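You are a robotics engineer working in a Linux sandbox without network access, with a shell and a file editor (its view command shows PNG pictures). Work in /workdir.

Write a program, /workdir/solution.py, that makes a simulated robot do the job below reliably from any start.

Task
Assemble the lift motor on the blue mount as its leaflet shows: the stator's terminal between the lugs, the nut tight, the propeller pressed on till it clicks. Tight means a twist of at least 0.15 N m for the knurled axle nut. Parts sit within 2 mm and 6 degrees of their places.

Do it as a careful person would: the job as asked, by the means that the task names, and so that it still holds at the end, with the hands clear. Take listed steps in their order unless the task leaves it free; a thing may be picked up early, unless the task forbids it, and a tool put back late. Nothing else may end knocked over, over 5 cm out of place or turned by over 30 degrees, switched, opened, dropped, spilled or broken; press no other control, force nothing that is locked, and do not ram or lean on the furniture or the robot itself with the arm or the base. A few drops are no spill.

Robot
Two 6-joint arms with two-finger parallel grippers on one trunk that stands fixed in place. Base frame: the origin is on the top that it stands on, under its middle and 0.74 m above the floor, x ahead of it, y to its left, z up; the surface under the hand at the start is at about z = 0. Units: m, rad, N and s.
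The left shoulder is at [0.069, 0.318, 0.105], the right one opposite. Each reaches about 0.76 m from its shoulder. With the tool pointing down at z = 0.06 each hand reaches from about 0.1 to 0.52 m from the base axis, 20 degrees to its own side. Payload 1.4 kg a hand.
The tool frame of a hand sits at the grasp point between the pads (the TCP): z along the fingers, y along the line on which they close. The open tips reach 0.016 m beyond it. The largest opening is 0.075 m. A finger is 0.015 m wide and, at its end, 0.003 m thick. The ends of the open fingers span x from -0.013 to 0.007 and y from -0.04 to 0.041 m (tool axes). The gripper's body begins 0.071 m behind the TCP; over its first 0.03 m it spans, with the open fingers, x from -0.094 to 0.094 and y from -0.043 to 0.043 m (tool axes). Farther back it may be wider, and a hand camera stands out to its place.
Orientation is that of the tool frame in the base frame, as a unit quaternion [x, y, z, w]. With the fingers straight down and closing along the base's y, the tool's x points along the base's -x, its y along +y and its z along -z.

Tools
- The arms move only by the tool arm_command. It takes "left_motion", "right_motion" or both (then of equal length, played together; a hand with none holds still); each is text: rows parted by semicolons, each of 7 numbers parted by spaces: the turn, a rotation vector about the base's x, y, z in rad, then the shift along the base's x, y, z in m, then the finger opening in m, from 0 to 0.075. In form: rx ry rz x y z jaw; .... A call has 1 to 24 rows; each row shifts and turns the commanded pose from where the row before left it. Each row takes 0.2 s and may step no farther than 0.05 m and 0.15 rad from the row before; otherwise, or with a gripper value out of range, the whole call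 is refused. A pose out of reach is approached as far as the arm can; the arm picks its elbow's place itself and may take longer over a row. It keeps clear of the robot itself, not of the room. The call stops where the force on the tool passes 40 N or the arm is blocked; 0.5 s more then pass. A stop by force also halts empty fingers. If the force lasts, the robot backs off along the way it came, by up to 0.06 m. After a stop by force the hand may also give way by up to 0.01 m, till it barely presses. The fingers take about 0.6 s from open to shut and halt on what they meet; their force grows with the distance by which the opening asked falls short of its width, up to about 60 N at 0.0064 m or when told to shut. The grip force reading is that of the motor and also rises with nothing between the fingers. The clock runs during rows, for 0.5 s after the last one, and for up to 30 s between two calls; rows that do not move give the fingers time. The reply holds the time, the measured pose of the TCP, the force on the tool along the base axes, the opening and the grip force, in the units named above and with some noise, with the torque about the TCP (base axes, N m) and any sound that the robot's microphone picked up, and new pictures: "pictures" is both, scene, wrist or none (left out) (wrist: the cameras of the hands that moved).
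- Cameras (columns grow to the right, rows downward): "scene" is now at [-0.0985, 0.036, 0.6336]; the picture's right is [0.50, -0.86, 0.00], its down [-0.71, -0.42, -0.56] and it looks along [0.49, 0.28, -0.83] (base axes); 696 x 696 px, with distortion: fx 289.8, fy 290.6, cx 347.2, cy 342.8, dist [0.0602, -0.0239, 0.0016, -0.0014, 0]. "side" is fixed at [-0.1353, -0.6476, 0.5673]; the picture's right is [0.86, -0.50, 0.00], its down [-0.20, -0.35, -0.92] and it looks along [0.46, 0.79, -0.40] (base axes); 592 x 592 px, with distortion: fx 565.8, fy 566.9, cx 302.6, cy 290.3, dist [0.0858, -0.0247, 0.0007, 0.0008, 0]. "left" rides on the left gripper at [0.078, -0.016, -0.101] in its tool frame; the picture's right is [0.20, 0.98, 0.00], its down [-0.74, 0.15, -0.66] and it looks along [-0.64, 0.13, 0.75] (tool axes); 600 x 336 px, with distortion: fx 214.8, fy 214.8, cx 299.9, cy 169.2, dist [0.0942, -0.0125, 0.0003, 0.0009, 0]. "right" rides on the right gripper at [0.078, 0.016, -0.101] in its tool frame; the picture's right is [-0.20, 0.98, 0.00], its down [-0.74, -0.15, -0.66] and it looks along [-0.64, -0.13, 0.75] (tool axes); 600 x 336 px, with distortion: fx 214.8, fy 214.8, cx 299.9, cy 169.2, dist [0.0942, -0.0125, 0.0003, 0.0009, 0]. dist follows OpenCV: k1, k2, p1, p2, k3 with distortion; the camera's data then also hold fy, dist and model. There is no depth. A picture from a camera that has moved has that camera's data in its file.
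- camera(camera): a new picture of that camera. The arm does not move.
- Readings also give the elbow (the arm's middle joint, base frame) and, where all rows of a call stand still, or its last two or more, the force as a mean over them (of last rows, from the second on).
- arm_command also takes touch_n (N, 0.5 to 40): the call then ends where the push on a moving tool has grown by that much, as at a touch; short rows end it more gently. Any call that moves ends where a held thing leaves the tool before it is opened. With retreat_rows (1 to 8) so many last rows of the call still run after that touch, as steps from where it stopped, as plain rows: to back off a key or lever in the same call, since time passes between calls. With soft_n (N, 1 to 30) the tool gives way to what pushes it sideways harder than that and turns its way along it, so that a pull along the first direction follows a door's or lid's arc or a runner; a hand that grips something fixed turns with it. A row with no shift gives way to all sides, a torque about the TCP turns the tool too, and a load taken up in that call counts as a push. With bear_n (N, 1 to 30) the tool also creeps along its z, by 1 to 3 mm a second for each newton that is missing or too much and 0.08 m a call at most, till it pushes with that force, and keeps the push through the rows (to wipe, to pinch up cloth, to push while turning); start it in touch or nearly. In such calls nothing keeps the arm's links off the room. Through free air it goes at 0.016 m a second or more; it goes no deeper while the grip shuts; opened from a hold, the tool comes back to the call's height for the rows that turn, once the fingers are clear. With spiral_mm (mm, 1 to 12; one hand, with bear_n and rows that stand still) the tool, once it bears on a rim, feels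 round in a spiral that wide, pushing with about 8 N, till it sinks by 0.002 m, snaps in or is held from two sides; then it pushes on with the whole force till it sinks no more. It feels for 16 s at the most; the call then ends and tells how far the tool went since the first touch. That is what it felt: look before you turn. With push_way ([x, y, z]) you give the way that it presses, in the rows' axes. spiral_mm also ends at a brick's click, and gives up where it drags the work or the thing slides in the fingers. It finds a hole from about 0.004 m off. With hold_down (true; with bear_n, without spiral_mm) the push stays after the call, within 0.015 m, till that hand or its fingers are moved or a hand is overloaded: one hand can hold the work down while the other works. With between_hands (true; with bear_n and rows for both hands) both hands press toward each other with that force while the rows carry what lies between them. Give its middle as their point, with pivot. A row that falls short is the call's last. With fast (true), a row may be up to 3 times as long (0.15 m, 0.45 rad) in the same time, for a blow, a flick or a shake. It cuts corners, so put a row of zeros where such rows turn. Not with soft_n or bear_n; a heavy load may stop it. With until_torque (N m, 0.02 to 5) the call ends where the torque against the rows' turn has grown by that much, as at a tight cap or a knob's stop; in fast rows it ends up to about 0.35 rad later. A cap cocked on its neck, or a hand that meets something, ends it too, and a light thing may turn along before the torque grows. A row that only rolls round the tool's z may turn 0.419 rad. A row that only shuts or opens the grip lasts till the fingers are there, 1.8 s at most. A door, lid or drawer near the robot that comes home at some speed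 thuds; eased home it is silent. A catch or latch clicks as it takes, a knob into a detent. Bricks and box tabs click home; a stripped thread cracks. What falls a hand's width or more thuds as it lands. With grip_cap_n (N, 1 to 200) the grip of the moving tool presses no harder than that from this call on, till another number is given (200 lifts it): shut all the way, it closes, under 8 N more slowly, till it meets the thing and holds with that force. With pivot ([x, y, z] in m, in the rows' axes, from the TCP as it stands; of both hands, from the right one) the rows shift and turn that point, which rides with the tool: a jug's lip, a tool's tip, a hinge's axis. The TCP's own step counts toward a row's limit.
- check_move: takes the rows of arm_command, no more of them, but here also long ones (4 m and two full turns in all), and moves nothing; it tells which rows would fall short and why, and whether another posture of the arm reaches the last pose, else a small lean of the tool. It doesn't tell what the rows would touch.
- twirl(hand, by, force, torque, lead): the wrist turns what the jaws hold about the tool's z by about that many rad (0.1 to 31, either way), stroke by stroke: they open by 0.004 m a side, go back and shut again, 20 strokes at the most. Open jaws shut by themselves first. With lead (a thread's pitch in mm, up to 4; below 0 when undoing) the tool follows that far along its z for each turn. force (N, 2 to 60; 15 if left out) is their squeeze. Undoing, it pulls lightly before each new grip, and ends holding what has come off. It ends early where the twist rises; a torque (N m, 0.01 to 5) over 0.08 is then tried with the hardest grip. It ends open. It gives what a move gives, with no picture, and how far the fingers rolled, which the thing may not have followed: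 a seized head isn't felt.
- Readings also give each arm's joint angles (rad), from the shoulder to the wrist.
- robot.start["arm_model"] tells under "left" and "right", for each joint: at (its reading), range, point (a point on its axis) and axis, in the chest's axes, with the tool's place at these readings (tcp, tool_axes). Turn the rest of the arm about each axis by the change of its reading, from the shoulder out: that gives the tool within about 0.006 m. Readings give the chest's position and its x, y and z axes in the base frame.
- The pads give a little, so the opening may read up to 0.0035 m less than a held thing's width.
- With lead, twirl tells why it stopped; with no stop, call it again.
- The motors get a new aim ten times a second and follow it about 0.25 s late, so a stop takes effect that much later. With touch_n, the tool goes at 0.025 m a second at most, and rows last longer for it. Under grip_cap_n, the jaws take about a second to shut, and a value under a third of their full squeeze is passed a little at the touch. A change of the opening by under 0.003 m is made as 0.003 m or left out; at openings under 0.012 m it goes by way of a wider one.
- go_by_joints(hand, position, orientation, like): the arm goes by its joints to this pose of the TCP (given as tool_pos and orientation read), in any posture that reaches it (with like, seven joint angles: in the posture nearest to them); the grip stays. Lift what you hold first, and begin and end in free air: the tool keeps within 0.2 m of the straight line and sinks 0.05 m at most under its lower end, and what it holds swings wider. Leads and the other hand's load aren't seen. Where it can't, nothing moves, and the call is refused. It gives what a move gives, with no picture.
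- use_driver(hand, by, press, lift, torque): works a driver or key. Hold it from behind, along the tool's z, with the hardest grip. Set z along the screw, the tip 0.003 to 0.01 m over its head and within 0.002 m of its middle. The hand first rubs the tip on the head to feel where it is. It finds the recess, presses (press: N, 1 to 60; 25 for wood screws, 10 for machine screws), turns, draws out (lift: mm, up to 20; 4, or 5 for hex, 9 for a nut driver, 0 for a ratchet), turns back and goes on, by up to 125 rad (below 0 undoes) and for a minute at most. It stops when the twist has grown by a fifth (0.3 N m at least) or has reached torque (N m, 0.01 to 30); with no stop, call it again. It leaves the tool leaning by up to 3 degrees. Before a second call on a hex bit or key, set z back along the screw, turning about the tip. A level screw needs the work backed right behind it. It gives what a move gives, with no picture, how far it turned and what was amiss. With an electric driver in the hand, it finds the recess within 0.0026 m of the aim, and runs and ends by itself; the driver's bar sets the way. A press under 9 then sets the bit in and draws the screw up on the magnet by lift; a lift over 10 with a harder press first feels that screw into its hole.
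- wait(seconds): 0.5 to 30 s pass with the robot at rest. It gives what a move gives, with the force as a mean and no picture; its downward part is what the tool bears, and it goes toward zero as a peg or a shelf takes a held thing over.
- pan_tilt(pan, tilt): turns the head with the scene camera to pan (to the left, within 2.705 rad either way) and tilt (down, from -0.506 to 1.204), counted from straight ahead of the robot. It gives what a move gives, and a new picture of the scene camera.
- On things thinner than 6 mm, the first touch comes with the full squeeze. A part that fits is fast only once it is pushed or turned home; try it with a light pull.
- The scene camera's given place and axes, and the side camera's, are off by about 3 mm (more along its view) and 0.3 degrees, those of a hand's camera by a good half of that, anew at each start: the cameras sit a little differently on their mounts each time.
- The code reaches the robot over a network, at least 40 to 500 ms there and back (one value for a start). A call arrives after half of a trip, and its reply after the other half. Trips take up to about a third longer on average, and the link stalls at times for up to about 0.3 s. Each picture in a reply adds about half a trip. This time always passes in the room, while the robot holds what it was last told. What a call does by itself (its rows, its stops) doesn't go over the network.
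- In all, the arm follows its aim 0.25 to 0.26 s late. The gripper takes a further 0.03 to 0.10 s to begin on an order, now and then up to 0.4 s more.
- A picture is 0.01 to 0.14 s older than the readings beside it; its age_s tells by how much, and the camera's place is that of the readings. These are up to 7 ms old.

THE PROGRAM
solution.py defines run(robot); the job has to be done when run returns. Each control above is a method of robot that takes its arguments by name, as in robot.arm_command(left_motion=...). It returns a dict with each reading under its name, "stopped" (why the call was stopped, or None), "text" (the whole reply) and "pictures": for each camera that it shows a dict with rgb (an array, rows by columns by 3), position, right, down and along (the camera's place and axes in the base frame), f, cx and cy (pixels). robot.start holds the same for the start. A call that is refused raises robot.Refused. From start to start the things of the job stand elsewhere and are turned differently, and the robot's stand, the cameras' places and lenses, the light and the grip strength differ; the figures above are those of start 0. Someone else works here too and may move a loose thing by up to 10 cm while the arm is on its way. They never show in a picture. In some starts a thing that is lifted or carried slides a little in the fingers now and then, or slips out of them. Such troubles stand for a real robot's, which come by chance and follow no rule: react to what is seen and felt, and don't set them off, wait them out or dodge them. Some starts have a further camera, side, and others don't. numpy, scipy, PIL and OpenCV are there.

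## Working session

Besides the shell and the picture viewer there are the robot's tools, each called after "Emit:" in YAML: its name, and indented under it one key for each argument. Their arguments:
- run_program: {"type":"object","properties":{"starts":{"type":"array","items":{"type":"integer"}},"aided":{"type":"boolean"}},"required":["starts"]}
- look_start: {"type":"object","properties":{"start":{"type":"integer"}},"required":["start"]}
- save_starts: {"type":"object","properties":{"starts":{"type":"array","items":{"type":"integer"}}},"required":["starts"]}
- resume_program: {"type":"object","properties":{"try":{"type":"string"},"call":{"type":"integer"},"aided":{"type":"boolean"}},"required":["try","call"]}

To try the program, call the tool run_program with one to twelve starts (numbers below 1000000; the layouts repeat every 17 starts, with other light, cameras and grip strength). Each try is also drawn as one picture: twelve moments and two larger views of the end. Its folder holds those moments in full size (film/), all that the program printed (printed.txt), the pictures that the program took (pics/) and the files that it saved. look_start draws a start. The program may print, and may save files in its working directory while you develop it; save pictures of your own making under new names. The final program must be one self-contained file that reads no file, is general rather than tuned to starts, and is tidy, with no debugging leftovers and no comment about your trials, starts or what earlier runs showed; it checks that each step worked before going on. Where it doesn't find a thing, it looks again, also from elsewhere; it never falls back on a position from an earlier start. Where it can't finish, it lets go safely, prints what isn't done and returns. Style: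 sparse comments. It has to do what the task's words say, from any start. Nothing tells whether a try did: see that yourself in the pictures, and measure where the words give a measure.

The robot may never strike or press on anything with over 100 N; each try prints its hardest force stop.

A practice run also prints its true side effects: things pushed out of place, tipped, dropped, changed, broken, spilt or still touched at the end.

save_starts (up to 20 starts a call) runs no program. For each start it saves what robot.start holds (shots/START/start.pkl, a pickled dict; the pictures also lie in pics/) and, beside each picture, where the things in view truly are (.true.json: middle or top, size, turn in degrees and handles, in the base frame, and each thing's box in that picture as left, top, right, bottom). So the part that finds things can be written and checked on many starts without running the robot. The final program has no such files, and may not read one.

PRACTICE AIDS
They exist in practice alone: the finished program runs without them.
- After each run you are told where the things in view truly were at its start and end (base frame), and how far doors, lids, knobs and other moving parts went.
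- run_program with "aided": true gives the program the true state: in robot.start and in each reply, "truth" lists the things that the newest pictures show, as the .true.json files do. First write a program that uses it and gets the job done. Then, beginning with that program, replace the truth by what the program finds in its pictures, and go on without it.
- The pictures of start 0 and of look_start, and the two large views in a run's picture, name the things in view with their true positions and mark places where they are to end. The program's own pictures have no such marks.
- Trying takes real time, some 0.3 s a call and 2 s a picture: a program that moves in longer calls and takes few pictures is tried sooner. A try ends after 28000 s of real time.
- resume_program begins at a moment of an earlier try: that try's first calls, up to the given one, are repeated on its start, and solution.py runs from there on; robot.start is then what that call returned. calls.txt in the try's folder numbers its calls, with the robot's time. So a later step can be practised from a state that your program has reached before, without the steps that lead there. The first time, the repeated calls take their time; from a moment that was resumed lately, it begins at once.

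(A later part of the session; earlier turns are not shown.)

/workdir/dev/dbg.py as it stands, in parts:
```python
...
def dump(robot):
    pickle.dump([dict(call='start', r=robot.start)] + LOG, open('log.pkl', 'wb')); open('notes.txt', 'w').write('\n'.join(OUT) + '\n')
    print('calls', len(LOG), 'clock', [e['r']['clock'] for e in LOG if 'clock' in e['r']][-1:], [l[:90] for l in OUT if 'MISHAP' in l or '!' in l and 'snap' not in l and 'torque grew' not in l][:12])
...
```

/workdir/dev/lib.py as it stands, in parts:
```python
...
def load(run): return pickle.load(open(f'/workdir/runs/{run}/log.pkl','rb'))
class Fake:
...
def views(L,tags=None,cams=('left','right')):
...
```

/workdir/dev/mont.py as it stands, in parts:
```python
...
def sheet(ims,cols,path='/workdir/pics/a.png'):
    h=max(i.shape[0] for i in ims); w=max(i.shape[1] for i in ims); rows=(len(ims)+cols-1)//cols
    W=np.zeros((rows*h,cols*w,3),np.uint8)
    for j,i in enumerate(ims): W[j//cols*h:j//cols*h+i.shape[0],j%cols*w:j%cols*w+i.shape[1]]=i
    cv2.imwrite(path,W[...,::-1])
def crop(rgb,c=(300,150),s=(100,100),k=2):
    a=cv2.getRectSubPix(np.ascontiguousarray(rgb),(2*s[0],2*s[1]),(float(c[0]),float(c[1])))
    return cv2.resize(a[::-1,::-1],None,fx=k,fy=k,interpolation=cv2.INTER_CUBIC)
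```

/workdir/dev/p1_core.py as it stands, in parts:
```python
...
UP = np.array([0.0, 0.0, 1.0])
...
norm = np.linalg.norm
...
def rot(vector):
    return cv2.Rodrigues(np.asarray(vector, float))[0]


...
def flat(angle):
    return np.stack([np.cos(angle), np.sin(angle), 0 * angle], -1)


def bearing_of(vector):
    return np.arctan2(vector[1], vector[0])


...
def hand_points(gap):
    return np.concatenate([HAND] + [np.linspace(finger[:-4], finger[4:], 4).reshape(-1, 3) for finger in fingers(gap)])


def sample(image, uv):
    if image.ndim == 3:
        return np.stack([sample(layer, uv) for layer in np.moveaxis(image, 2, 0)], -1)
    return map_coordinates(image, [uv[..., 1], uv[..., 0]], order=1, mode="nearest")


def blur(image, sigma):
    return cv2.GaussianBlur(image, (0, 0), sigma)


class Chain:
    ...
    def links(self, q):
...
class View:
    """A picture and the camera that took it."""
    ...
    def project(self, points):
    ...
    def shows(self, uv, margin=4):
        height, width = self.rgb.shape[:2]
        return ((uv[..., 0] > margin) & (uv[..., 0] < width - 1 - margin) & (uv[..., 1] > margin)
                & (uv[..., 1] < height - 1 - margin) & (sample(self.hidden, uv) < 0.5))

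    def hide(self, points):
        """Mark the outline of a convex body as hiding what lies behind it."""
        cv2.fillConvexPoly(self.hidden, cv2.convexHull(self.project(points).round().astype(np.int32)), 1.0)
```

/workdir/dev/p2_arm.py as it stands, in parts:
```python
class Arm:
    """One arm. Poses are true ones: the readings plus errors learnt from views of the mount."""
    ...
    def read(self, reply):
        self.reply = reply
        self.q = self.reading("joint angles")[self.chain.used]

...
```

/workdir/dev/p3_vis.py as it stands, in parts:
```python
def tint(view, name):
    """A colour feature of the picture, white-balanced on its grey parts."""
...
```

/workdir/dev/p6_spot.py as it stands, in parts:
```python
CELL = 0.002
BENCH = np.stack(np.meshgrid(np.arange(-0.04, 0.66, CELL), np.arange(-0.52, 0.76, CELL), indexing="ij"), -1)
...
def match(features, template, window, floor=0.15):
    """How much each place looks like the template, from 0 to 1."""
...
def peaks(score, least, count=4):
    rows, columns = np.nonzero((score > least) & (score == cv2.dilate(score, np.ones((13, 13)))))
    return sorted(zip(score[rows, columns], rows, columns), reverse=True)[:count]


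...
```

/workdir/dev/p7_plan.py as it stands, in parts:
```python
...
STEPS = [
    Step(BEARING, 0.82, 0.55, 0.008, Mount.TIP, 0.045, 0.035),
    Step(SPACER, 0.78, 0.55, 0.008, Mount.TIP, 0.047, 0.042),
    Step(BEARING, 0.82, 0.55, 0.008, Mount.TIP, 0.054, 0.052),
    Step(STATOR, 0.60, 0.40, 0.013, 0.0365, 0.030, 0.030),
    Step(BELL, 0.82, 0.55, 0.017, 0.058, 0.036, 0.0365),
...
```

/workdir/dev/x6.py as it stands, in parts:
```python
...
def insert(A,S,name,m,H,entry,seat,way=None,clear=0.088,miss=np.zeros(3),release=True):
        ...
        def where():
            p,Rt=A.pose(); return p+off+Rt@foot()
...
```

```bash
cd /workdir/dev; cat mont.py; cat > /tmp/f1.py <<'E'
import sys; sys.path.insert(0,'/workdir/dev')
from lib import *
import glob
NAMES={'bearing': 'ball', 'bell': 'rotor bell', 'spacer': 'brass', 'nut': 'axle nut', 'propeller': 'spinner','stator':'stator'}
cases=[]
for d in sorted(glob.glob('/workdir/runs/024_*')):
    run=d.split('/')[-1]; L=load(run); arms,V=views(L,cams=('left','right','scene'))
    drops=[l.split() for l in open(d+'/notes.txt') if ' DROP ' in l]
    for w in drops:
        i=int(w[2]); name=w[3]; tilt=float(w[4])
        nums=[float(x.strip('[]'))/1000 for x in w[5:11]]
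        c=np.array(nums[:3]); ls=np.array(nums[3:])
        fv=[v for v in V if 'fallen_views' in v.tag and i<v.i<i+22 and v.tag.startswith(name)][:3]
        sc=[v for v in V if v.i==i]
        T=[t for t in L[i]['r']['truth'] if NAMES[name] in t['name'] and 'leaf' not in t['name']]
        t=min(T,key=lambda t:norm(np.array(t['centre'])-c))
        if len(fv)==3 and tilt>20:
            first=[v for v in V if v.side=='scene' and v.i<i]
            for v in fv+sc+first: v.e=None; v.A=None
            cases.append(dict(run=run,i=i,name=name,tilt=tilt,c=c,last=ls,views=fv,scene=sc[0],truth=t,first=first[0],mount=L[i]['mount']))
            print(run,i,name,tilt,c,ls,{k:v for k,v in t.items() if k not in ('name','box','centre')})
pickle.dump(cases,open('/tmp/fallen.pkl','wb'))
ims=[]
for k in cases:
    for v in k['views']:
        s=80 if k['name'] in('propeller','bell') else 40
        ims.append(np.ascontiguousarray(crop(v.rgb,v.project(k['c']),(s,s),80//s*1.0 if 0 else 80//s)))
sheet(ims,9)
E
python /tmp/f1.py
```

```text
import pickle,sys,numpy as np,cv2
def pics(run,tag=None):
    L=pickle.load(open(f'/workdir/runs/{run}/log.pkl','rb'))
    return [e for e in L if 'cam' in e and (tag is None or e['tag'] in tag)]
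def im(e): return e['r']['pictures'][e['cam']]
def sheet(ims,cols,path='/workdir/pics/a.png'):
    h=max(i.shape[0] for i in ims); w=max(i.shape[1] for i in ims); rows=(len(ims)+cols-1)//cols
    W=np.zeros((rows*h,cols*w,3),np.uint8)
    for j,i in enumerate(ims): W[j//cols*h:j//cols*h+i.shape[0],j%cols*w:j%cols*w+i.shape[1]]=i
    cv2.imwrite(path,W[...,::-1])
def crop(rgb,c=(300,150),s=(100,100),k=2):
    a=cv2.getRectSubPix(np.ascontiguousarray(rgb),(2*s[0],2*s[1]),(float(c[0]),float(c[1])))
    return cv2.resize(a[::-1,::-1],None,fx=k,fy=k,interpolation=cv2.INTER_CUBIC)
024_start34 27 bearing 90.0 [0.242 0.138 0.019] [0.273 0.188 0.091] {'size': [0.022, 0.022, 0.007], 'yaw': -150.0, 'tilt': 90, 'foot_top_z': [0.006, 0.032]}
024_start34 143 bell 180.0 [0.193 0.469 0.014] [0.192 0.407 0.095] {'size': [0.058, 0.058, 0.028], 'yaw': -150.0, 'tilt': 180, 'foot_top_z': [0.0, 0.028]}
024_start35 235 nut 90.0 [ 0.378 -0.194  0.02 ] [ 0.359 -0.206  0.103] {'size': [0.026, 0.026, 0.019], 'yaw': -61.0, 'tilt': 90, 'foot_top_z': [0.003, 0.037]}
024_start35 289 propeller 107.0 [0.263 0.199 0.019] [0.344 0.254 0.119] {'size': [0.038, 0.28, 0.04], 'yaw': -112.0, 'tilt': 107, 'foot_top_z': [-0.02, 0.058]}
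024_start36 80 bearing 90.0 [0.29  0.224 0.011] [0.212 0.212 0.076] {'size': [0.022, 0.022, 0.007], 'yaw': -103.0, 'tilt': 90, 'foot_top_z': [-0.001, 0.023]}
024_start36 294 propeller 107.0 [0.368 0.461 0.019] [0.326 0.397 0.115] {'size': [0.038, 0.28, 0.04], 'yaw': -152.0, 'tilt': 107, 'foot_top_z': [-0.023, 0.06]}
024_start37 77 spacer 90.0 [ 0.306 -0.124  0.014] [ 0.313 -0.139  0.068] {'size': [0.014, 0.014, 0.01], 'yaw': 99.0, 'tilt': 90, 'foot_top_z': [0.005, 0.024]}
024_start39 70 spacer 90.0 [0.124 0.091 0.014] [0.116 0.122 0.102] {'size': [0.014, 0.014, 0.01], 'yaw': 19.0, 'tilt': 90, 'foot_top_z': [0.005, 0.024]}
024_start39 282 propeller 90.0 [0.294 0.433 0.019] [0.268 0.404 0.097] {'size': [0.038, 0.28, 0.04], 'yaw': -24.0, 'tilt': 90, 'foot_top_z': [-0.009, 0.047]}
024_start43 290 propeller 90.0 [0.279 0.344 0.019] [0.271 0.334 0.098] {'size': [0.038, 0.28, 0.04], 'yaw': -178.0, 'tilt': 90, 'foot_top_z': [-0.009, 0.047]}
024_start47 242 propeller 180.0 [0.282 0.117 0.017] [0.265 0.175 0.124] {'size': [0.038, 0.28, 0.04], 'yaw': -36.0, 'tilt': 180, 'foot_top_z': [-0.003, 0.038]}
024_start50 119 bell 180.0 [0.347 0.309 0.014] [0.342 0.401 0.082] {'size': [0.058, 0.058, 0.028], 'yaw': 86.0, 'tilt': 180, 'foot_top_z': [0.0, 0.028]}
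024_start50 226 propeller 90.0 [0.245 0.608 0.019] [0.227 0.522 0.126] {'size': [0.038, 0.28, 0.04], 'yaw': 167.0, 'tilt': 90, 'foot_top_z': [-0.009, 0.047]}
```

View /workdir/pics/a.png

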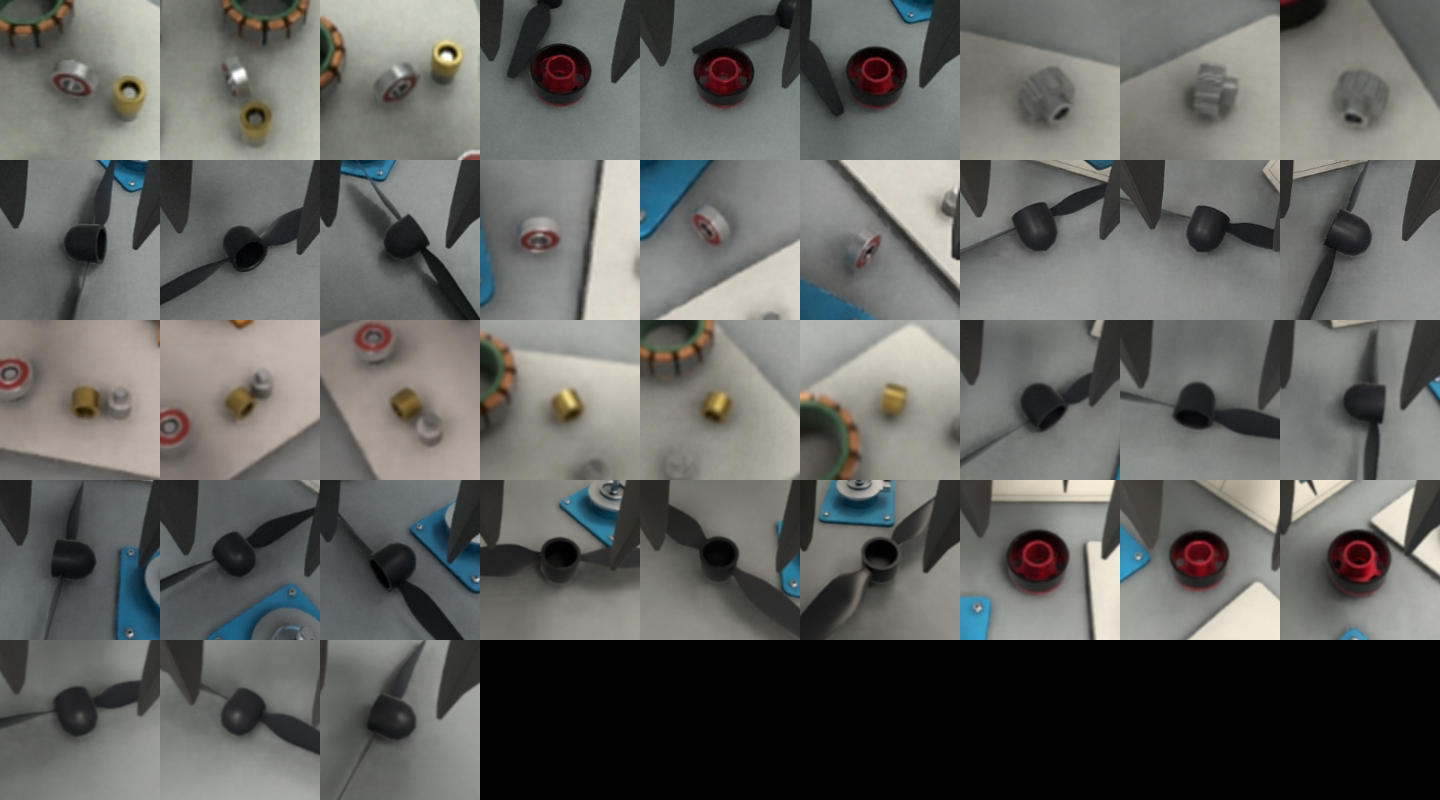

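```bash
cd /workdir/dev; python - <<'E'
import pickle
L=pickle.load(open('/workdir/runs/024_start35/log.pkl','rb'))
for t in L[0]['r']['truth']: print({k:v for k,v in t.items() if k!='box'})
E
cat > /tmp/f2.py <<'E'
import sys; sys.path.insert(0,'/workdir/dev')
from lib import *
import glob
out=[]
for d in sorted(glob.glob('/workdir/runs/024_*')):
    run=d.split('/')[-1]; L=load(run); arms={s:Arm(Fake(L[0]['r']),s) for s in ('left','right')}; S=[]
    cube = np.array([(x, y, z) for x in (-1, 1) for y in (-1, 1) for z in (-1, 1)]) * 0.028
    for i,e in enumerate(L):
        if 'left_joint angles' in e['r']:
            for a in arms.values(): a.read(e['r'])
        if e.get('cam')=='scene':
            view=View(e['r']['pictures']['scene']); view.i=i; view.tag=e['tag']; view.mount=e.get('mount')
            for arm in arms.values():
                p, R, _, joints = arm.chain.links(arm.q)
                view.hide(p + hand_points(arm.gap) @ R.T)
                for one, other in zip(joints, joints[1:]): view.hide(np.r_[one + cube, other + cube])
            S.append(view)
    drops=[]
    for w in [l.split() for l in open(d+'/notes.txt') if ' DROP ' in l]:
        nums=[float(x.strip('[]'))/1000 for x in w[5:11]]
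        drops.append((int(w[2]),w[3],float(w[4]),np.array(nums[:3]),np.array(nums[3:])))
    out.append((run,S,drops,[a.base for a in arms.values()]))
    print(run,len(S),len(drops))
pickle.dump(out,open('/tmp/scenes.pkl','wb'))
E
python /tmp/f2.py
```

```text
{'name': 'ball bearing', 'centre': [0.235, -0.082, 0.022], 'size': [0.022, 0.022, 0.007], 'yaw': 69.0, 'tilt': 0, 'foot_top_z': [0.018, 0.025]}
{'name': 'ball bearing', 'centre': [0.292, -0.103, 0.022], 'size': [0.022, 0.022, 0.007], 'yaw': 69.0, 'tilt': 0, 'foot_top_z': [0.018, 0.025]}
{'name': 'brass bearing spacer', 'centre': [0.216, -0.134, 0.023], 'size': [0.014, 0.014, 0.01], 'yaw': 69.0, 'tilt': 0, 'foot_top_z': [0.018, 0.028]}
{'name': 'copper-wound stator', 'centre': [0.28, -0.181, 0.019], 'size': [0.05, 0.066, 0.022], 'yaw': -111.0, 'tilt': 0, 'foot_top_z': [0.008, 0.03]}
{'name': 'rotor bell', 'centre': [0.434, -0.067, 0.014], 'size': [0.058, 0.058, 0.028], 'yaw': -126.0, 'tilt': 0, 'foot_top_z': [0.0, 0.028]}
{'name': 'knurled axle nut', 'centre': [0.363, -0.202, 0.018], 'size': [0.026, 0.026, 0.019], 'yaw': -50.0, 'tilt': 0, 'foot_top_z': [0.008, 0.027]}
{'name': 'spinner propeller', 'centre': [0.348, 0.217, 0.02], 'size': [0.038, 0.28, 0.04], 'yaw': 49.0, 'tilt': 0, 'foot_top_z': [0.0, 0.04]}
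{'name': 'red motor arm', 'centre': [0.374, -0.37, 0.039], 'size': [0.136, 0.032, 0.062], 'yaw': 90.0, 'tilt': 0, 'foot_top_z': [0.008, 0.07]}
{'name': 'white motor arm', 'centre': [0.43, -0.37, 0.039], 'size': [0.136, 0.032, 0.062], 'yaw': 90.0, 'tilt': 0, 'foot_top_z': [0.008, 0.07]}
{'name': 'white motor arm', 'centre': [0.318, -0.37, 0.039], 'size': [0.136, 0.032, 0.062], 'yaw': 90.0, 'tilt': 0, 'foot_top_z': [0.008, 0.07]}
{'name': 'arm board', 'centre': [0.397, -0.37, 0.009], 'size': [0.17, 0.33, 0.018], 'yaw': -90.0, 'tilt': 0, 'foot_top_z': [0.0, 0.019]}
{'name': 'top plate', 'centre': [0.512, -0.37, 0.023], 'size': [0.092, 0.136, 0.014], 'yaw': 0.0, 'tilt': 0, 'foot_top_z': [0.016, 0.03]}
{'name': 'red motor arm', 'centre': [0.262, -0.37, 0.039], 'size': [0.136, 0.032, 0.062], 'yaw': 90.0, 'tilt': 0, 'foot_top_z': [0.008, 0.07]}
{'name': 'motor parts board', 'centre': [0.304, -0.156, 0.012], 'size': [0.15, 0.24, 0.024], 'yaw': -111.0, 'tilt': 0, 'foot_top_z': [0.0, 0.024]}
{'name': 'lift motor leaflet', 'centre': [0.612, 0.005, 0.133], 'size': [0.42, 0.193, 0.265], 'yaw': -92.0, 'tilt': 0, 'foot_top_z': [0.0, 0.265]}
{'name': 'quadcopter hub plate', 'centre': [0.375, -0.67, 0.024], 'size': [0.119, 0.205, 0.047], 'yaw': -90.0, 'tilt': 0, 'foot_top_z': [0.0, 0.047]}
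024_start34 19 8
024_start35 22 13
024_start36 28 15
024_start37 27 16
024_start39 24 13
024_start43 22 14
024_start47 20 11
024_start50 30 9
```

```bash
cd /workdir/dev; cat > /tmp/f3.py <<'E'
import sys; sys.path.insert(0,'/workdir/dev')
from lib import *
D=pickle.load(open('/tmp/scenes.pkl','rb'))
SH={s.shape.name:s.shape for s in STEPS}
def logs(view):
    uv=view.project(np.dstack([BENCH, np.full(BENCH.shape[:2], 0.014)]))
    tint(view,'light')
    im=cv2.remap(tint(view,'any'), uv.astype(np.float32), None, cv2.INTER_LINEAR)
    return np.where(view.shows(uv)[...,None],im,np.nan)
ims=[];ranks=[]
for run,S,drops,bases in D:
    reach=np.min([norm(BENCH-b[:2],axis=-1) for b in bases],0); allowed=(reach>0.08)&(reach<0.56)&(BENCH[...,0]>0.03)
    for i,name,tilt,c,last in drops:
        k=[n for n,v in enumerate(S) if v.i==i][0]
        ref=np.full(BENCH.shape[:2]+(3,),np.nan,np.float32)
        for v in S[:k]:
            l=logs(v); ref=np.where(np.isnan(l),ref,l)
        now=logs(S[k]); 
        r=SH[name].radius/CELL
        def stand(im):
            ok=np.isfinite(im).astype(np.float32); im=np.nan_to_num(im)
            return norm(blur(im,r/3)/(blur(ok,r/3)+1e-3)-blur(im,r*1.5)/(blur(ok,r*1.5)+1e-3),axis=-1)*ok[...,0]
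        diff=stand(now-ref)
        nov=np.minimum(diff,stand(now))
        nov=blur(nov,r/3)*allowed
        sc=nov/(1+(norm(BENCH-last[:2],axis=-1)/0.15)**2)
        pk=peaks(sc,0.003,30)
        ds=[norm(BENCH[a,b]-c[:2]) for s,a,b in pk]
        rank=next((n for n,d in enumerate(ds) if d<0.012+SH[name].radius*0.6),-1)
        moved=norm((c-last)[:2])
        if tilt>20: print(run,i,name,tilt,'moved %.0f'%(moved*1000),'rank',rank,'err %.0f'%(ds[rank]*1000),np.array([p[0] for p in pk[:5]]), 'shown',S[k].shows(S[k].project(c)))
        if tilt>20 and len(ims)<24:
            a,b=((c[:2]-BENCH[0,0])/CELL).astype(int)
            ims.append(cv2.getRectSubPix(np.nan_to_num(np.clip((now+0.8)*200,0,255)).astype(np.uint8),(160,160),(float(b),float(a))))
            ims.append(cv2.getRectSubPix(np.dstack([np.clip(nov*2000,0,255).astype(np.uint8)]*3),(160,160),(float(b),float(a))))
sheet(ims,8)
E
python /tmp/f3.py
```

```text
Traceback (most recent call last):
  File "/tmp/f3.py", line 31, in <module>
    if tilt>20: print(run,i,name,tilt,'moved %.0f'%(moved*1000),'rank',rank,'err %.0f'%(ds[rank]*1000),np.array([p[0] for p in pk[:5]]), 'shown',S[k].shows(S[k].project(c)))
                                                                                                                                                 ~~~~~~~~~~^^^^^^^^^^^^^^^^^
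  File "<string>", line 173, in shows
  File "<string>", line 77, in sample
RuntimeError: input and output rank must be > 0
```

```bash
cd /workdir/dev; sed -i 's/S\[k\].shows(S\[k\].project(c))/S[k].shows(S[k].project(c[None]))/' /tmp/f3.py; python /tmp/f3.py
```

```text
024_start34 27 bearing 90.0 moved 59 rank 0 err 4 [0.17  0.084 0.031 0.03  0.029] shown [ True]
024_start34 75 bearing 180.0 moved 38 rank 0 err 6 [0.175 0.084 0.075 0.069 0.068] shown [ True]
024_start34 143 bell 180.0 moved 62 rank 0 err 28 [0.286 0.084 0.048 0.004] shown [False]
024_start35 37 bearing 180.0 moved 34 rank 0 err 1 [0.225 0.091 0.072 0.07  0.058] shown [ True]
024_start35 235 nut 90.0 moved 23 rank 0 err 2 [0.235 0.049 0.047 0.021 0.014] shown [ True]
024_start35 289 propeller 107.0 moved 98 rank 0 err 12 [0.525 0.302 0.214 0.121 0.103] shown [ True]
024_start36 80 bearing 90.0 moved 79 rank 0 err 2 [0.155 0.083 0.019 0.014 0.014] shown [ True]
024_start36 294 propeller 107.0 moved 77 rank 0 err 5 [0.321 0.274 0.219 0.176 0.138] shown [ True]
024_start37 36 bearing 180.0 moved 36 rank 0 err 5 [0.236 0.162 0.064 0.063 0.057] shown [ True]
024_start37 60 bearing 180.0 moved 4 rank 0 err 8 [0.141 0.014 0.011 0.01  0.01 ] shown [ True]
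024_start37 77 spacer 90.0 moved 17 rank 0 err 3 [0.411 0.041 0.03  0.02  0.02 ] shown [ True]
024_start37 126 bearing 180.0 moved 4 rank 0 err 12 [0.066 0.062 0.022 0.019 0.011] shown [ True]
024_start39 29 bearing 180.0 moved 29 rank 0 err 7 [0.304 0.091 0.03  0.028 0.019] shown [ True]
024_start39 70 spacer 90.0 moved 32 rank 0 err 9 [0.222 0.147 0.044 0.044 0.04 ] shown [ True]
024_start39 99 bearing 180.0 moved 30 rank 0 err 10 [0.259 0.119 0.103 0.086 0.085] shown [ True]
024_start39 121 bearing 180.0 moved 6 rank 0 err 5 [0.198 0.015 0.013 0.01  0.009] shown [ True]
024_start39 282 propeller 90.0 moved 39 rank 0 err 5 [0.606 0.346 0.295 0.182 0.153] shown [ True]
024_start43 29 bearing 180.0 moved 26 rank 0 err 3 [0.3   0.051 0.027 0.022 0.021] shown [ True]
024_start43 46 bearing 180.0 moved 30 rank 0 err 4 [0.263 0.079 0.009 0.008 0.007] shown [ True]
024_start43 65 spacer 180.0 moved 24 rank 0 err 5 [0.333 0.12  0.017 0.016 0.01 ] shown [ True]
024_start43 82 spacer 180.0 moved 4 rank 0 err 3 [0.246 0.244 0.235 0.212 0.212] shown [ True]
024_start43 99 bearing 180.0 moved 4 rank 0 err 3 [0.192 0.01  0.009 0.007 0.006] shown [ True]
024_start43 123 bearing 180.0 moved 4 rank 0 err 3 [0.25  0.021 0.018 0.013 0.012] shown [ True]
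024_start43 290 propeller 90.0 moved 13 rank 0 err 21 [0.363 0.361 0.356 0.123 0.107] shown [ True]
024_start47 53 bearing 180.0 moved 52 rank 0 err 3 [0.184 0.066 0.022 0.016 0.006] shown [ True]
024_start47 242 propeller 180.0 moved 61 rank 0 err 14 [0.688 0.335 0.216 0.166 0.14 ] shown [ True]
024_start50 119 bell 180.0 moved 92 rank 0 err 12 [0.55  0.15  0.076 0.033 0.03 ] shown [ True]
024_start50 226 propeller 90.0 moved 88 rank -1 err 169 [0.225 0.219 0.042 0.025 0.016] shown [False]
```

View /workdir/pics/a.png

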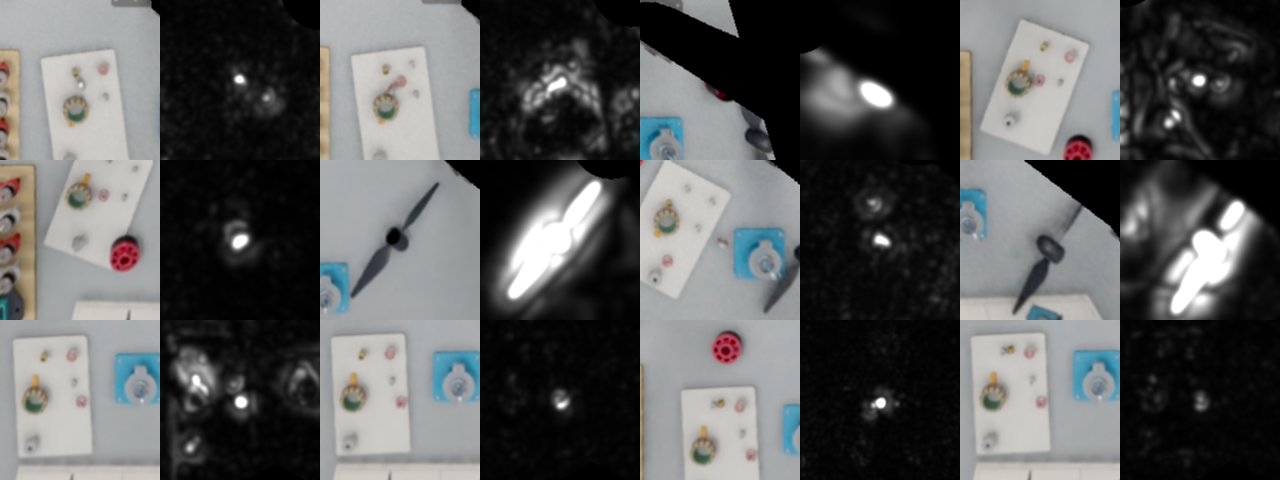

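```bash
cd /workdir/dev; cat > /tmp/f4.py <<'E'
import sys; sys.path.insert(0,'/workdir/dev')
from lib import *
C=pickle.load(open('/tmp/fallen.pkl','rb'))
ims=[]
for n,j,s in ((9,0,40),(9,1,40),(8,2,40),(3,0,40),(10,0,40),(11,0,40),(2,1,20),(2,2,20),(0,1,20),(4,0,20),(6,0,20),(7,1,20)):
    k=C[n]; v=k['views'][j]
    I=crop(v.rgb,v.project(k['c']),(s,s),160//s)
    if s==40: I=(255*(I/255.)**0.6).astype(np.uint8)
    ims.append(np.ascontiguousarray(I)); print(k['name'],norm(v.t-k['c'])/214.8/(160//s)*1000,'mm/px')
sheet(ims,4)
E
python /tmp/f4.py
```

```text
propeller 0.2498983245511083 mm/px
propeller 0.257129442926908 mm/px
propeller 0.25581817778751487 mm/px
propeller 0.25400206654850094 mm/px
propeller 0.2540653529686492 mm/px
bell 0.24927487703179127 mm/px
nut 0.12586207194531696 mm/px
nut 0.12333465869741732 mm/px
bearing 0.12597068998470448 mm/px
bearing 0.12711581439420847 mm/px
spacer 0.12382036542018371 mm/px
spacer 0.13029572653613972 mm/px
```

View /workdir/pics/a.png

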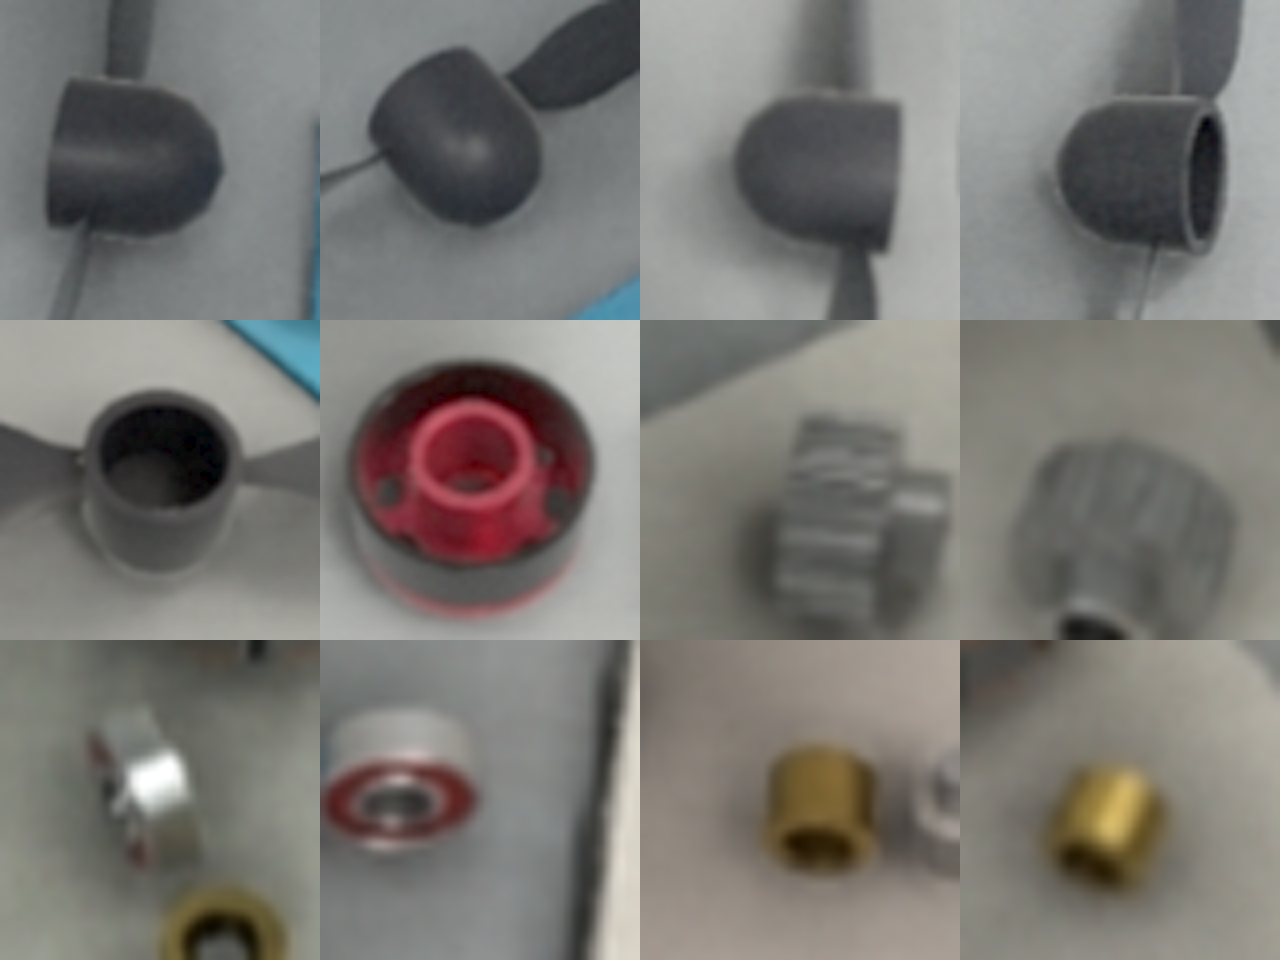

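```bash
cd /workdir/dev; cat > p6b_fall.py <<'E'


STEEL, HOLE, SEAL, BRASS = (0.75, 0.75, 0.75), (0.3, 0.3, 0.3), (0.8, 0.35, 0.35), (0.8, 0.63, 0.27)
BLACK, RED, COPPER, GREEN = (0.27, 0.27, 0.27), (0.75, 0.12, 0.2), (0.8, 0.5, 0.3), (0.35, 0.5, 0.35)
# Each part from top to bottom as coloured pieces, each the hull of circles given by radius and depth in mm.
BODIES = {
    "bearing": [(HOLE, 4, 0), (STEEL, 5.8, 0), (SEAL, 9.3, 0), (STEEL, 11, 0, 11, 7), (SEAL, 9.3, 7), (STEEL, 5.8, 7),
                (HOLE, 4, 7)],
    "spacer": [((0.45, 0.35, 0.12), 4.2, 0), (BRASS, 6.9, 0, 6.9, 10), ((0.45, 0.35, 0.12), 4.2, 10)],
    "stator": [(HOLE, 17, 0), (GREEN, 20, 0), (COPPER, 25, 2, 25, 20), (GREEN, 20, 22), (HOLE, 17, 22)],
    "bell": [(STEEL, 9, 0), (RED, 14, 0, 29, 5, 29, 9), (BLACK, 29, 9, 29, 28), (RED, 24, 23)],
    "nut": [(BLACK, 3.9, 0), (STEEL, 12.6, 0, 12.6, 13), (STEEL, 7, 13, 7, 19), (BLACK, 3.9, 19)],
    "propeller": [(BLACK, 1, 0, 10, 4, 15, 9, 18, 16, 18.7, 22, 18.7, 40), ((0.1, 0.1, 0.1), 15.5, 40)],
}


def traits(rgb):
    """Edges, whichever side is the brighter, and colours."""
    logs = np.log(rgb + 0.15)
    dx, dy = (cv2.Sobel(logs, -1, *order, scale=0.125) for order in ((1, 0), (0, 1)))
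    strength = (dx * dx + dy * dy).mean(2) + 0.03 ** 2
    r, g, b = np.moveaxis(rgb, 2, 0)
    level = (r + g + b) / 3
    return {"square": (dx * dx - dy * dy).mean(2) / strength, "oblique": (2 * dx * dy).mean(2) / strength,
            "red": (r - g) / (level + 0.2), "yellow": (g - b) / (level + 0.2), "dark": np.clip(1 - level / 0.55, 0, 1)}


def paint(view, shape, middle, axis, half):
    """A small picture of the part, centred on its middle."""
    picture = np.ones((2 * half + 1, 2 * half + 1, 3), np.float32)
    ring = flat(np.linspace(0, 6.1, 24)) @ np.linalg.svd(axis[None])[2][[1, 2, 0]]
    top, corner = middle + axis * shape.height / 2, view.project(middle) - half
    for colour, *circles in BODIES[shape.name][::-1 if (view.t - middle) @ axis > 0 else 1]:
        radii, depths = np.reshape(circles, (-1, 2, 1, 1)).swapaxes(0, 1) / 1000
        uv = view.project(top + ring * radii - axis * depths).reshape(-1, 2) - corner
        cv2.fillConvexPoly(picture, cv2.convexHull((uv * 16).astype(np.int32)), colour, shift=4)
    return picture


def match_pose(views, shape, middle, axes, reach):
    """The likeliest pose near a place, as (score, middle, axis)."""
    steps = np.linspace(-reach, reach, 29)
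    grid = middle + np.stack(np.meshgrid(steps, steps, np.linspace(-0.4, 0.4, 9) * reach), -1).reshape(-1, 3)
    scores = np.zeros((len(axes), len(grid)))
    for view in views:
        scale = 1.2 * view.K[0, 0] / ((middle - view.t) @ view.R[:, 2])
        half = int(scale * np.hypot(shape.radius, shape.height / 2)) + 4
        wide, centre = half + int(scale * reach * 1.3), view.project(middle)
        tint(view, "light")
        seen = traits(blur(cv2.getRectSubPix(view.cache["rgb"], (2 * wide + 1,) * 2, tuple(centre)), 0.8))
        uv = view.project(grid) - centre + wide
        for score, axis in zip(scores, axes):
            picture = paint(view, shape, middle, axis, half)
            window = cv2.dilate(np.uint8(picture[..., 1] < 1), np.ones((5, 5)))
            score += sample(match(seen, traits(blur(picture, 1.0)), window), uv) / len(views)
    i, j = np.unravel_index(scores.argmax(), scores.shape)
    match_pose.scores = scores.max(1)  # debug
    return scores[i, j], grid[j], axes[i]


def lie(views, shape, middle):
    """How a part lies that may have tipped over, as (score, middle, axis)."""
    axes = [UP, -UP] + [flat(angle) * np.sin(tilt) + UP * np.cos(tilt) for tilt, count in ((0.45, 8), (np.pi / 2, 18), (2.7, 8))
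                        for angle in np.arange(count) * 2 * np.pi / count]
    _, middle, axis = match_pose(views, shape, middle, axes, 0.028)
    sides = np.linalg.svd(axis[None])[2][1:]
    axes = [rot([a, b] @ sides) @ axis for a in np.linspace(-0.3, 0.3, 5) for b in np.linspace(-0.3, 0.3, 5)]
    return match_pose(views, shape, middle, axes, 0.01)
E
cat > /tmp/f5.py <<'E'
import sys; sys.path.insert(0,'/workdir/dev')
from lib import *
C=pickle.load(open('/tmp/fallen.pkl','rb')); SH={s.shape.name:s.shape for s in STEPS}; ims=[]
rnd=np.random.default_rng(0)
for k in C:
    t0=time.time(); sh=SH[k['name']]
    s,m,a=lie(k['views'],sh,k['c']+np.r_[rnd.normal(0,.005,2),0])
    print(k['run'],k['name'],k['tilt'],k['truth']['yaw'],'| %.2f'%s,(m-k['c'])*1000,'tilt %.0f az %.0f'%(np.degrees(np.arccos(np.clip(a[2],-1,1))),np.degrees(bearing_of(a))),'%.1fs'%(time.time()-t0))
    for v in k['views']:
        h=40 if k['name'] in('propeller','bell') else 20
        I=crop(v.rgb,v.project(m),(h,h),40//h).copy(); P=paint(v,sh,m,a,h)[:-1,:-1]
        ims+= [I,cv2.resize((P[::-1,::-1]*150).astype(np.uint8),I.shape[:2],interpolation=cv2.INTER_NEAREST)]
sheet(ims,18)
E
python /tmp/f5.py
```

```text
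024_start34 bearing 90.0 -150.0 | 0.41 [-21.371 -10.661  -2.8  ] tilt 149 az -68 0.9s
024_start34 bell 180.0 -150.0 | 0.73 [ 5.202  2.525 -2.8  ] tilt 180 az 0 1.6s
024_start35 nut 90.0 -61.0 | 0.49 [-6.821 -4.906 -8.2  ] tilt 99 az 29 1.1s
024_start35 propeller 107.0 -112.0 | 0.65 [-5.48 -2.55 -1.  ] tilt 31 az 120 1.4s
024_start36 bearing 90.0 -103.0 | 0.42 [ 5.196  8.387 -1.   ] tilt 90 az 169 0.9s
024_start36 propeller 107.0 -152.0 | 0.67 [6.884 6.207 1.   ] tilt 99 az -131 1.5s
024_start37 spacer 90.0 99.0 | 0.60 [ 2.946 -0.523 -7.2  ] tilt 14 az -148 0.8s
024_start39 spacer 90.0 19.0 | 0.64 [-2.23   6.339  2.8  ] tilt 90 az 111 0.8s
024_start39 propeller 90.0 -24.0 | 0.77 [-4.15  -0.867  1.   ] tilt 90 az 69 1.4s
024_start43 propeller 90.0 -178.0 | 0.71 [-0.656  4.498 -1.8  ] tilt 90 az -89 1.5s
024_start47 propeller 180.0 -36.0 | 0.74 [-0.643  0.832 -6.4  ] tilt 180 az 0 1.5s
024_start50 bell 180.0 86.0 | 0.73 [ 1.245  2.329 -5.6  ] tilt 180 az 0 1.6s
024_start50 propeller 90.0 167.0 | 0.73 [-0.911  5.184  0.   ] tilt 90 az -109 1.4s
```

View /workdir/pics/a.png

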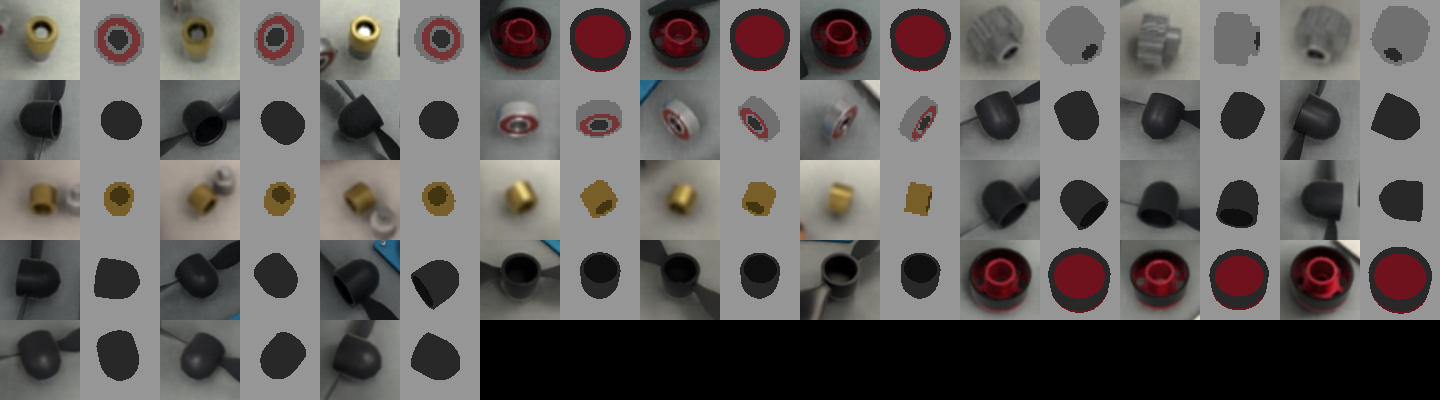

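```bash
cd /workdir/dev; cat > /tmp/f6.py <<'E'
import sys; sys.path.insert(0,'/workdir/dev')
from lib import *
C=pickle.load(open('/tmp/fallen.pkl','rb')); SH={s.shape.name:s.shape for s in STEPS}
def truth_axis(k):
    if k['tilt']>170: return -UP
    az=np.radians(k['truth']['yaw']+90)
    if k['tilt']==107: az=np.radians({'024_start36':-131,'024_start35':AZ35}[k['run']])
    t=np.radians(k['tilt']); return flat(az)*np.sin(t)+UP*np.cos(t)
AZ35=float(sys.argv[1]) if len(sys.argv)>1 else 140
P=dict(c=.03,cw=1,dw=1,dil=1,floor=.15,win=5,sb=.8,tb=1.,eps=.15)
def traits(rgb):
    logs = np.log(rgb + P['eps'])
    dx, dy = (cv2.Sobel(logs, -1, *order, scale=0.125) for order in ((1, 0), (0, 1)))
    strength = (dx * dx + dy * dy).mean(2) + P['c'] ** 2
    r, g, b = np.moveaxis(rgb, 2, 0); level = (r + g + b) / 3
    return {"square": (dx * dx - dy * dy).mean(2) / strength, "oblique": (2 * dx * dy).mean(2) / strength,
            "red": P['cw']*(r - g) / (level + 0.2), "yellow": P['cw']*(g - b) / (level + 0.2), "dark": P['dw']*np.clip(1 - level / 0.55, 0, 1)}
def scores(views, shape, middle, axes, reach):
    steps = np.linspace(-reach, reach, 29)
    grid = middle + np.stack(np.meshgrid(steps, steps, np.linspace(-0.3, 0.3, 5) * reach), -1).reshape(-1, 3)
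    scores = np.zeros((len(axes), len(grid)))
    for view in views:
        scale = 1.2 * view.K[0, 0] / ((middle - view.t) @ view.R[:, 2])
        half = int(scale * np.hypot(shape.radius, shape.height / 2)) + 4
        wide, centre = half + int(scale * reach * 1.3), view.project(middle)
        tint(view, "light")
        seen = traits(blur(cv2.getRectSubPix(view.cache["rgb"], (2 * wide + 1,) * 2, tuple(centre)), P['sb']))
        uv = view.project(grid) - centre + wide
        for score, axis in zip(scores, axes):
            picture = paint(view, shape, middle, axis, half)
            window = cv2.dilate(np.uint8(picture[..., 1] < 1), np.ones((P['win'],)*2))
            score += sample(cv2.dilate(match(seen, traits(blur(picture, P['tb'])), window,P['floor']),np.ones((P['dil'],)*2)), uv) / len(views)
    return scores,grid
axes = np.array([UP, -UP] + [flat(angle) * np.sin(tilt) + UP * np.cos(tilt) for tilt, count in ((0.45, 8), (np.pi / 2, 18), (2.7, 8)) for angle in np.arange(count) * 2 * np.pi / count])
def test(show=False,**kw):
    old=dict(P); P.update(kw); M=[];R=[]
    for k in C:
        sh=SH[k['name']]; S,grid=scores(k['views'],sh,k['c'],axes,0.028); ta=truth_axis(k)
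        cos=axes@ta; cos=np.abs(cos) if k['name'] in('bearing','spacer') else cos
        near=norm((grid-k['c'])[:,:2],axis=1)<0.014
        good=S[cos>np.cos(.42)][:,near].max(); bad=max(S[cos<np.cos(.6)].max(),S[:,~near].max() if 0 else 0)
        M.append(good-bad);R.append(good)
        if show: i,j=np.unravel_index(S.argmax(),S.shape); print(k['name'],axes[i],ta)
    print(kw,' '.join('%3.0f'%(m*100) for m in M),'|',' '.join('%2.0f'%(m*100) for m in R),flush=True); P.update(old)
if __name__=='__main__':
    print([k['name'][:3] for k in C])
    test(); test(dil=3); test(True,dil=5)
    P['dil']=3
    for kw in (dict(c=.015),dict(c=.06),dict(c=.1),dict(cw=2),dict(dw=.3),dict(win=3),dict(win=9),dict(sb=.5,tb=.8),dict(floor=.5)): test(**kw)
E
python /tmp/f6.py
```

```text
['bea', 'bel', 'nut', 'pro', 'bea', 'pro', 'spa', 'spa', 'pro', 'pro', 'pro', 'bel', 'pro']
{}  -4  10   2  -8   8   5  -2  -1   7   3   6  10   9 | 37 71 44 57 38 60 58 57 72 64 70 72 71
{'dil': 3}   0   9   1  -8  10   4  -0   1   8   4   6  10   9 | 43 71 47 58 41 61 63 63 74 66 71 72 73
bearing [0.    0.435 0.9  ] [ 0.5   -0.866  0.   ]
bell [-0. -0. -1.] [-0. -0. -1.]
nut [0.94  0.342 0.   ] [0.875 0.485 0.   ]
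propeller [0.5   0.866 0.   ] [-0.733  0.615 -0.292]
bearing [-0.94   0.342  0.   ] [ 0.974 -0.225  0.   ]
propeller [-0.766 -0.643  0.   ] [-0.627 -0.722 -0.292]
spacer [1. 0. 0.] [-0.988 -0.156  0.   ]
spacer [-0.174  0.985  0.   ] [-0.326  0.946  0.   ]
propeller [0.5   0.866 0.   ] [0.407 0.914 0.   ]
propeller [-0.174 -0.985  0.   ] [ 0.035 -0.999  0.   ]
propeller [-0. -0. -1.] [-0. -0. -1.]
bell [-0. -0. -1.] [-0. -0. -1.]
propeller [-0.174 -0.985  0.   ] [-0.225 -0.974  0.   ]
{'dil': 5}  -1   9   2  -8  11   4   0   2   8   4   6  10   9 | 43 71 48 58 44 61 64 66 74 66 71 73 73
{'c': 0.015}  -4   9  -2  -7   7   4  -1  -1   7   4   6  10   8 | 40 71 47 54 43 58 62 65 71 62 68 72 69
{'c': 0.06}   4   9   9  -8  15   5   2   5   8   5   5  10  10 | 44 72 47 61 44 65 65 63 77 71 74 73 77
{'c': 0.1}   6   9   5  -8  16   5   3   7   7   5   5  10   9 | 44 74 48 65 46 68 68 65 79 75 76 75 79
{'cw': 2}   4   9   1  -8  12   4  -0   1   8   4   6   9   9 | 44 78 47 57 45 61 69 69 74 65 71 78 73
{'dw': 0.3}  -0   8   1 -11  10   5  -1  -1  10   4   7   9  13 | 43 69 47 43 41 53 63 63 67 54 60 70 65
{'win': 3}   1   9   2  -9  10   4  -1   1   7   3   5   9   9 | 45 72 50 60 43 63 68 68 78 68 73 73 76
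{'win': 9}  -1  10   1  -8   9   5  -0  -0   7   5   6  10   9 | 39 70 44 54 39 58 58 58 71 63 69 71 70
{'sb': 0.5, 'tb': 0.8}   1   9   1  -7  10   4  -1   1   7   3   5   9   9 | 42 69 42 56 42 58 60 61 72 63 69 70 71
{'floor': 0.5}   1   8   1  -7   9   4  -1   1   6   3   3   9   9 | 37 63 42 53 36 55 55 55 66 59 63 64 65
```

```bash
cd /workdir/dev; cat > /tmp/f7.py <<'E'
import sys; sys.argv=['x','60']
exec(open('/tmp/f6.py').read().split("if __name__")[0])
P.update(c=.08,dil=3,win=3,cw=1.3)
test()
for kw in (dict(dil=5),dict(c=.15),dict(dw=.5),dict(dw=0),dict(cw=.7),dict(cw=2),dict(win=7),dict(eps=.05),dict(sb=.5,tb=1.),dict(sb=1.2,tb=1.4),dict(floor=.03)): test(**kw)
E
python /tmp/f7.py
```

```text
{}   7   9   8  -1  12   4   2   5   7   3   5   9   9 | 45 76 50 73 47 68 72 68 80 75 76 77 79
{'dil': 5}   6   9   6  -1  11   3   3   5   7   3   5   9   8 | 46 76 51 73 47 68 73 69 80 75 76 77 80
{'c': 0.15}  11   9   4   0  18   3   4   6   6   4   4   9   7 | 46 78 52 77 52 71 76 72 82 79 79 79 80
{'dw': 0.5}   6   8   8  -3  12   5   1   4  10   4   7   8  13 | 46 75 50 62 47 60 72 68 74 66 67 76 74
{'dw': 0}   6   8   8  -4  12   6   1   4  12   4   7   8  15 | 46 75 49 54 47 55 72 68 71 61 60 76 70
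{'cw': 0.7}   4   9   8  -1   8   4   3   6   7   3   5   9   9 | 44 70 50 73 44 68 67 62 80 75 76 72 80
{'cw': 2}  11   9   8  -1  18   4   1   4   7   3   5   8   9 | 47 80 49 73 51 68 77 74 80 75 76 80 79
{'win': 7}   6  10   7   1  20   5   2   6   8   6   5  10  10 | 44 76 46 70 46 66 68 66 78 73 75 76 77
{'eps': 0.05}   6   9   8  -2  12   4   2   5   7   3   6   9   9 | 46 75 49 71 46 67 71 68 79 73 74 75 79
{'sb': 0.5, 'tb': 1.0}   7   9   7  -1  13   4   1   4   7   4   5   9   9 | 46 75 46 72 47 67 70 68 80 74 76 76 79
{'sb': 1.2, 'tb': 1.4}   7   9   8   0   8   4   2   4   7   4   5   9   8 | 47 78 57 76 49 71 76 70 82 77 77 79 80
{'floor': 0.03}   7   9   8  -1  11   4   2   5   8   4   7   9   9 | 48 80 53 76 50 72 77 74 85 79 80 82 84
```

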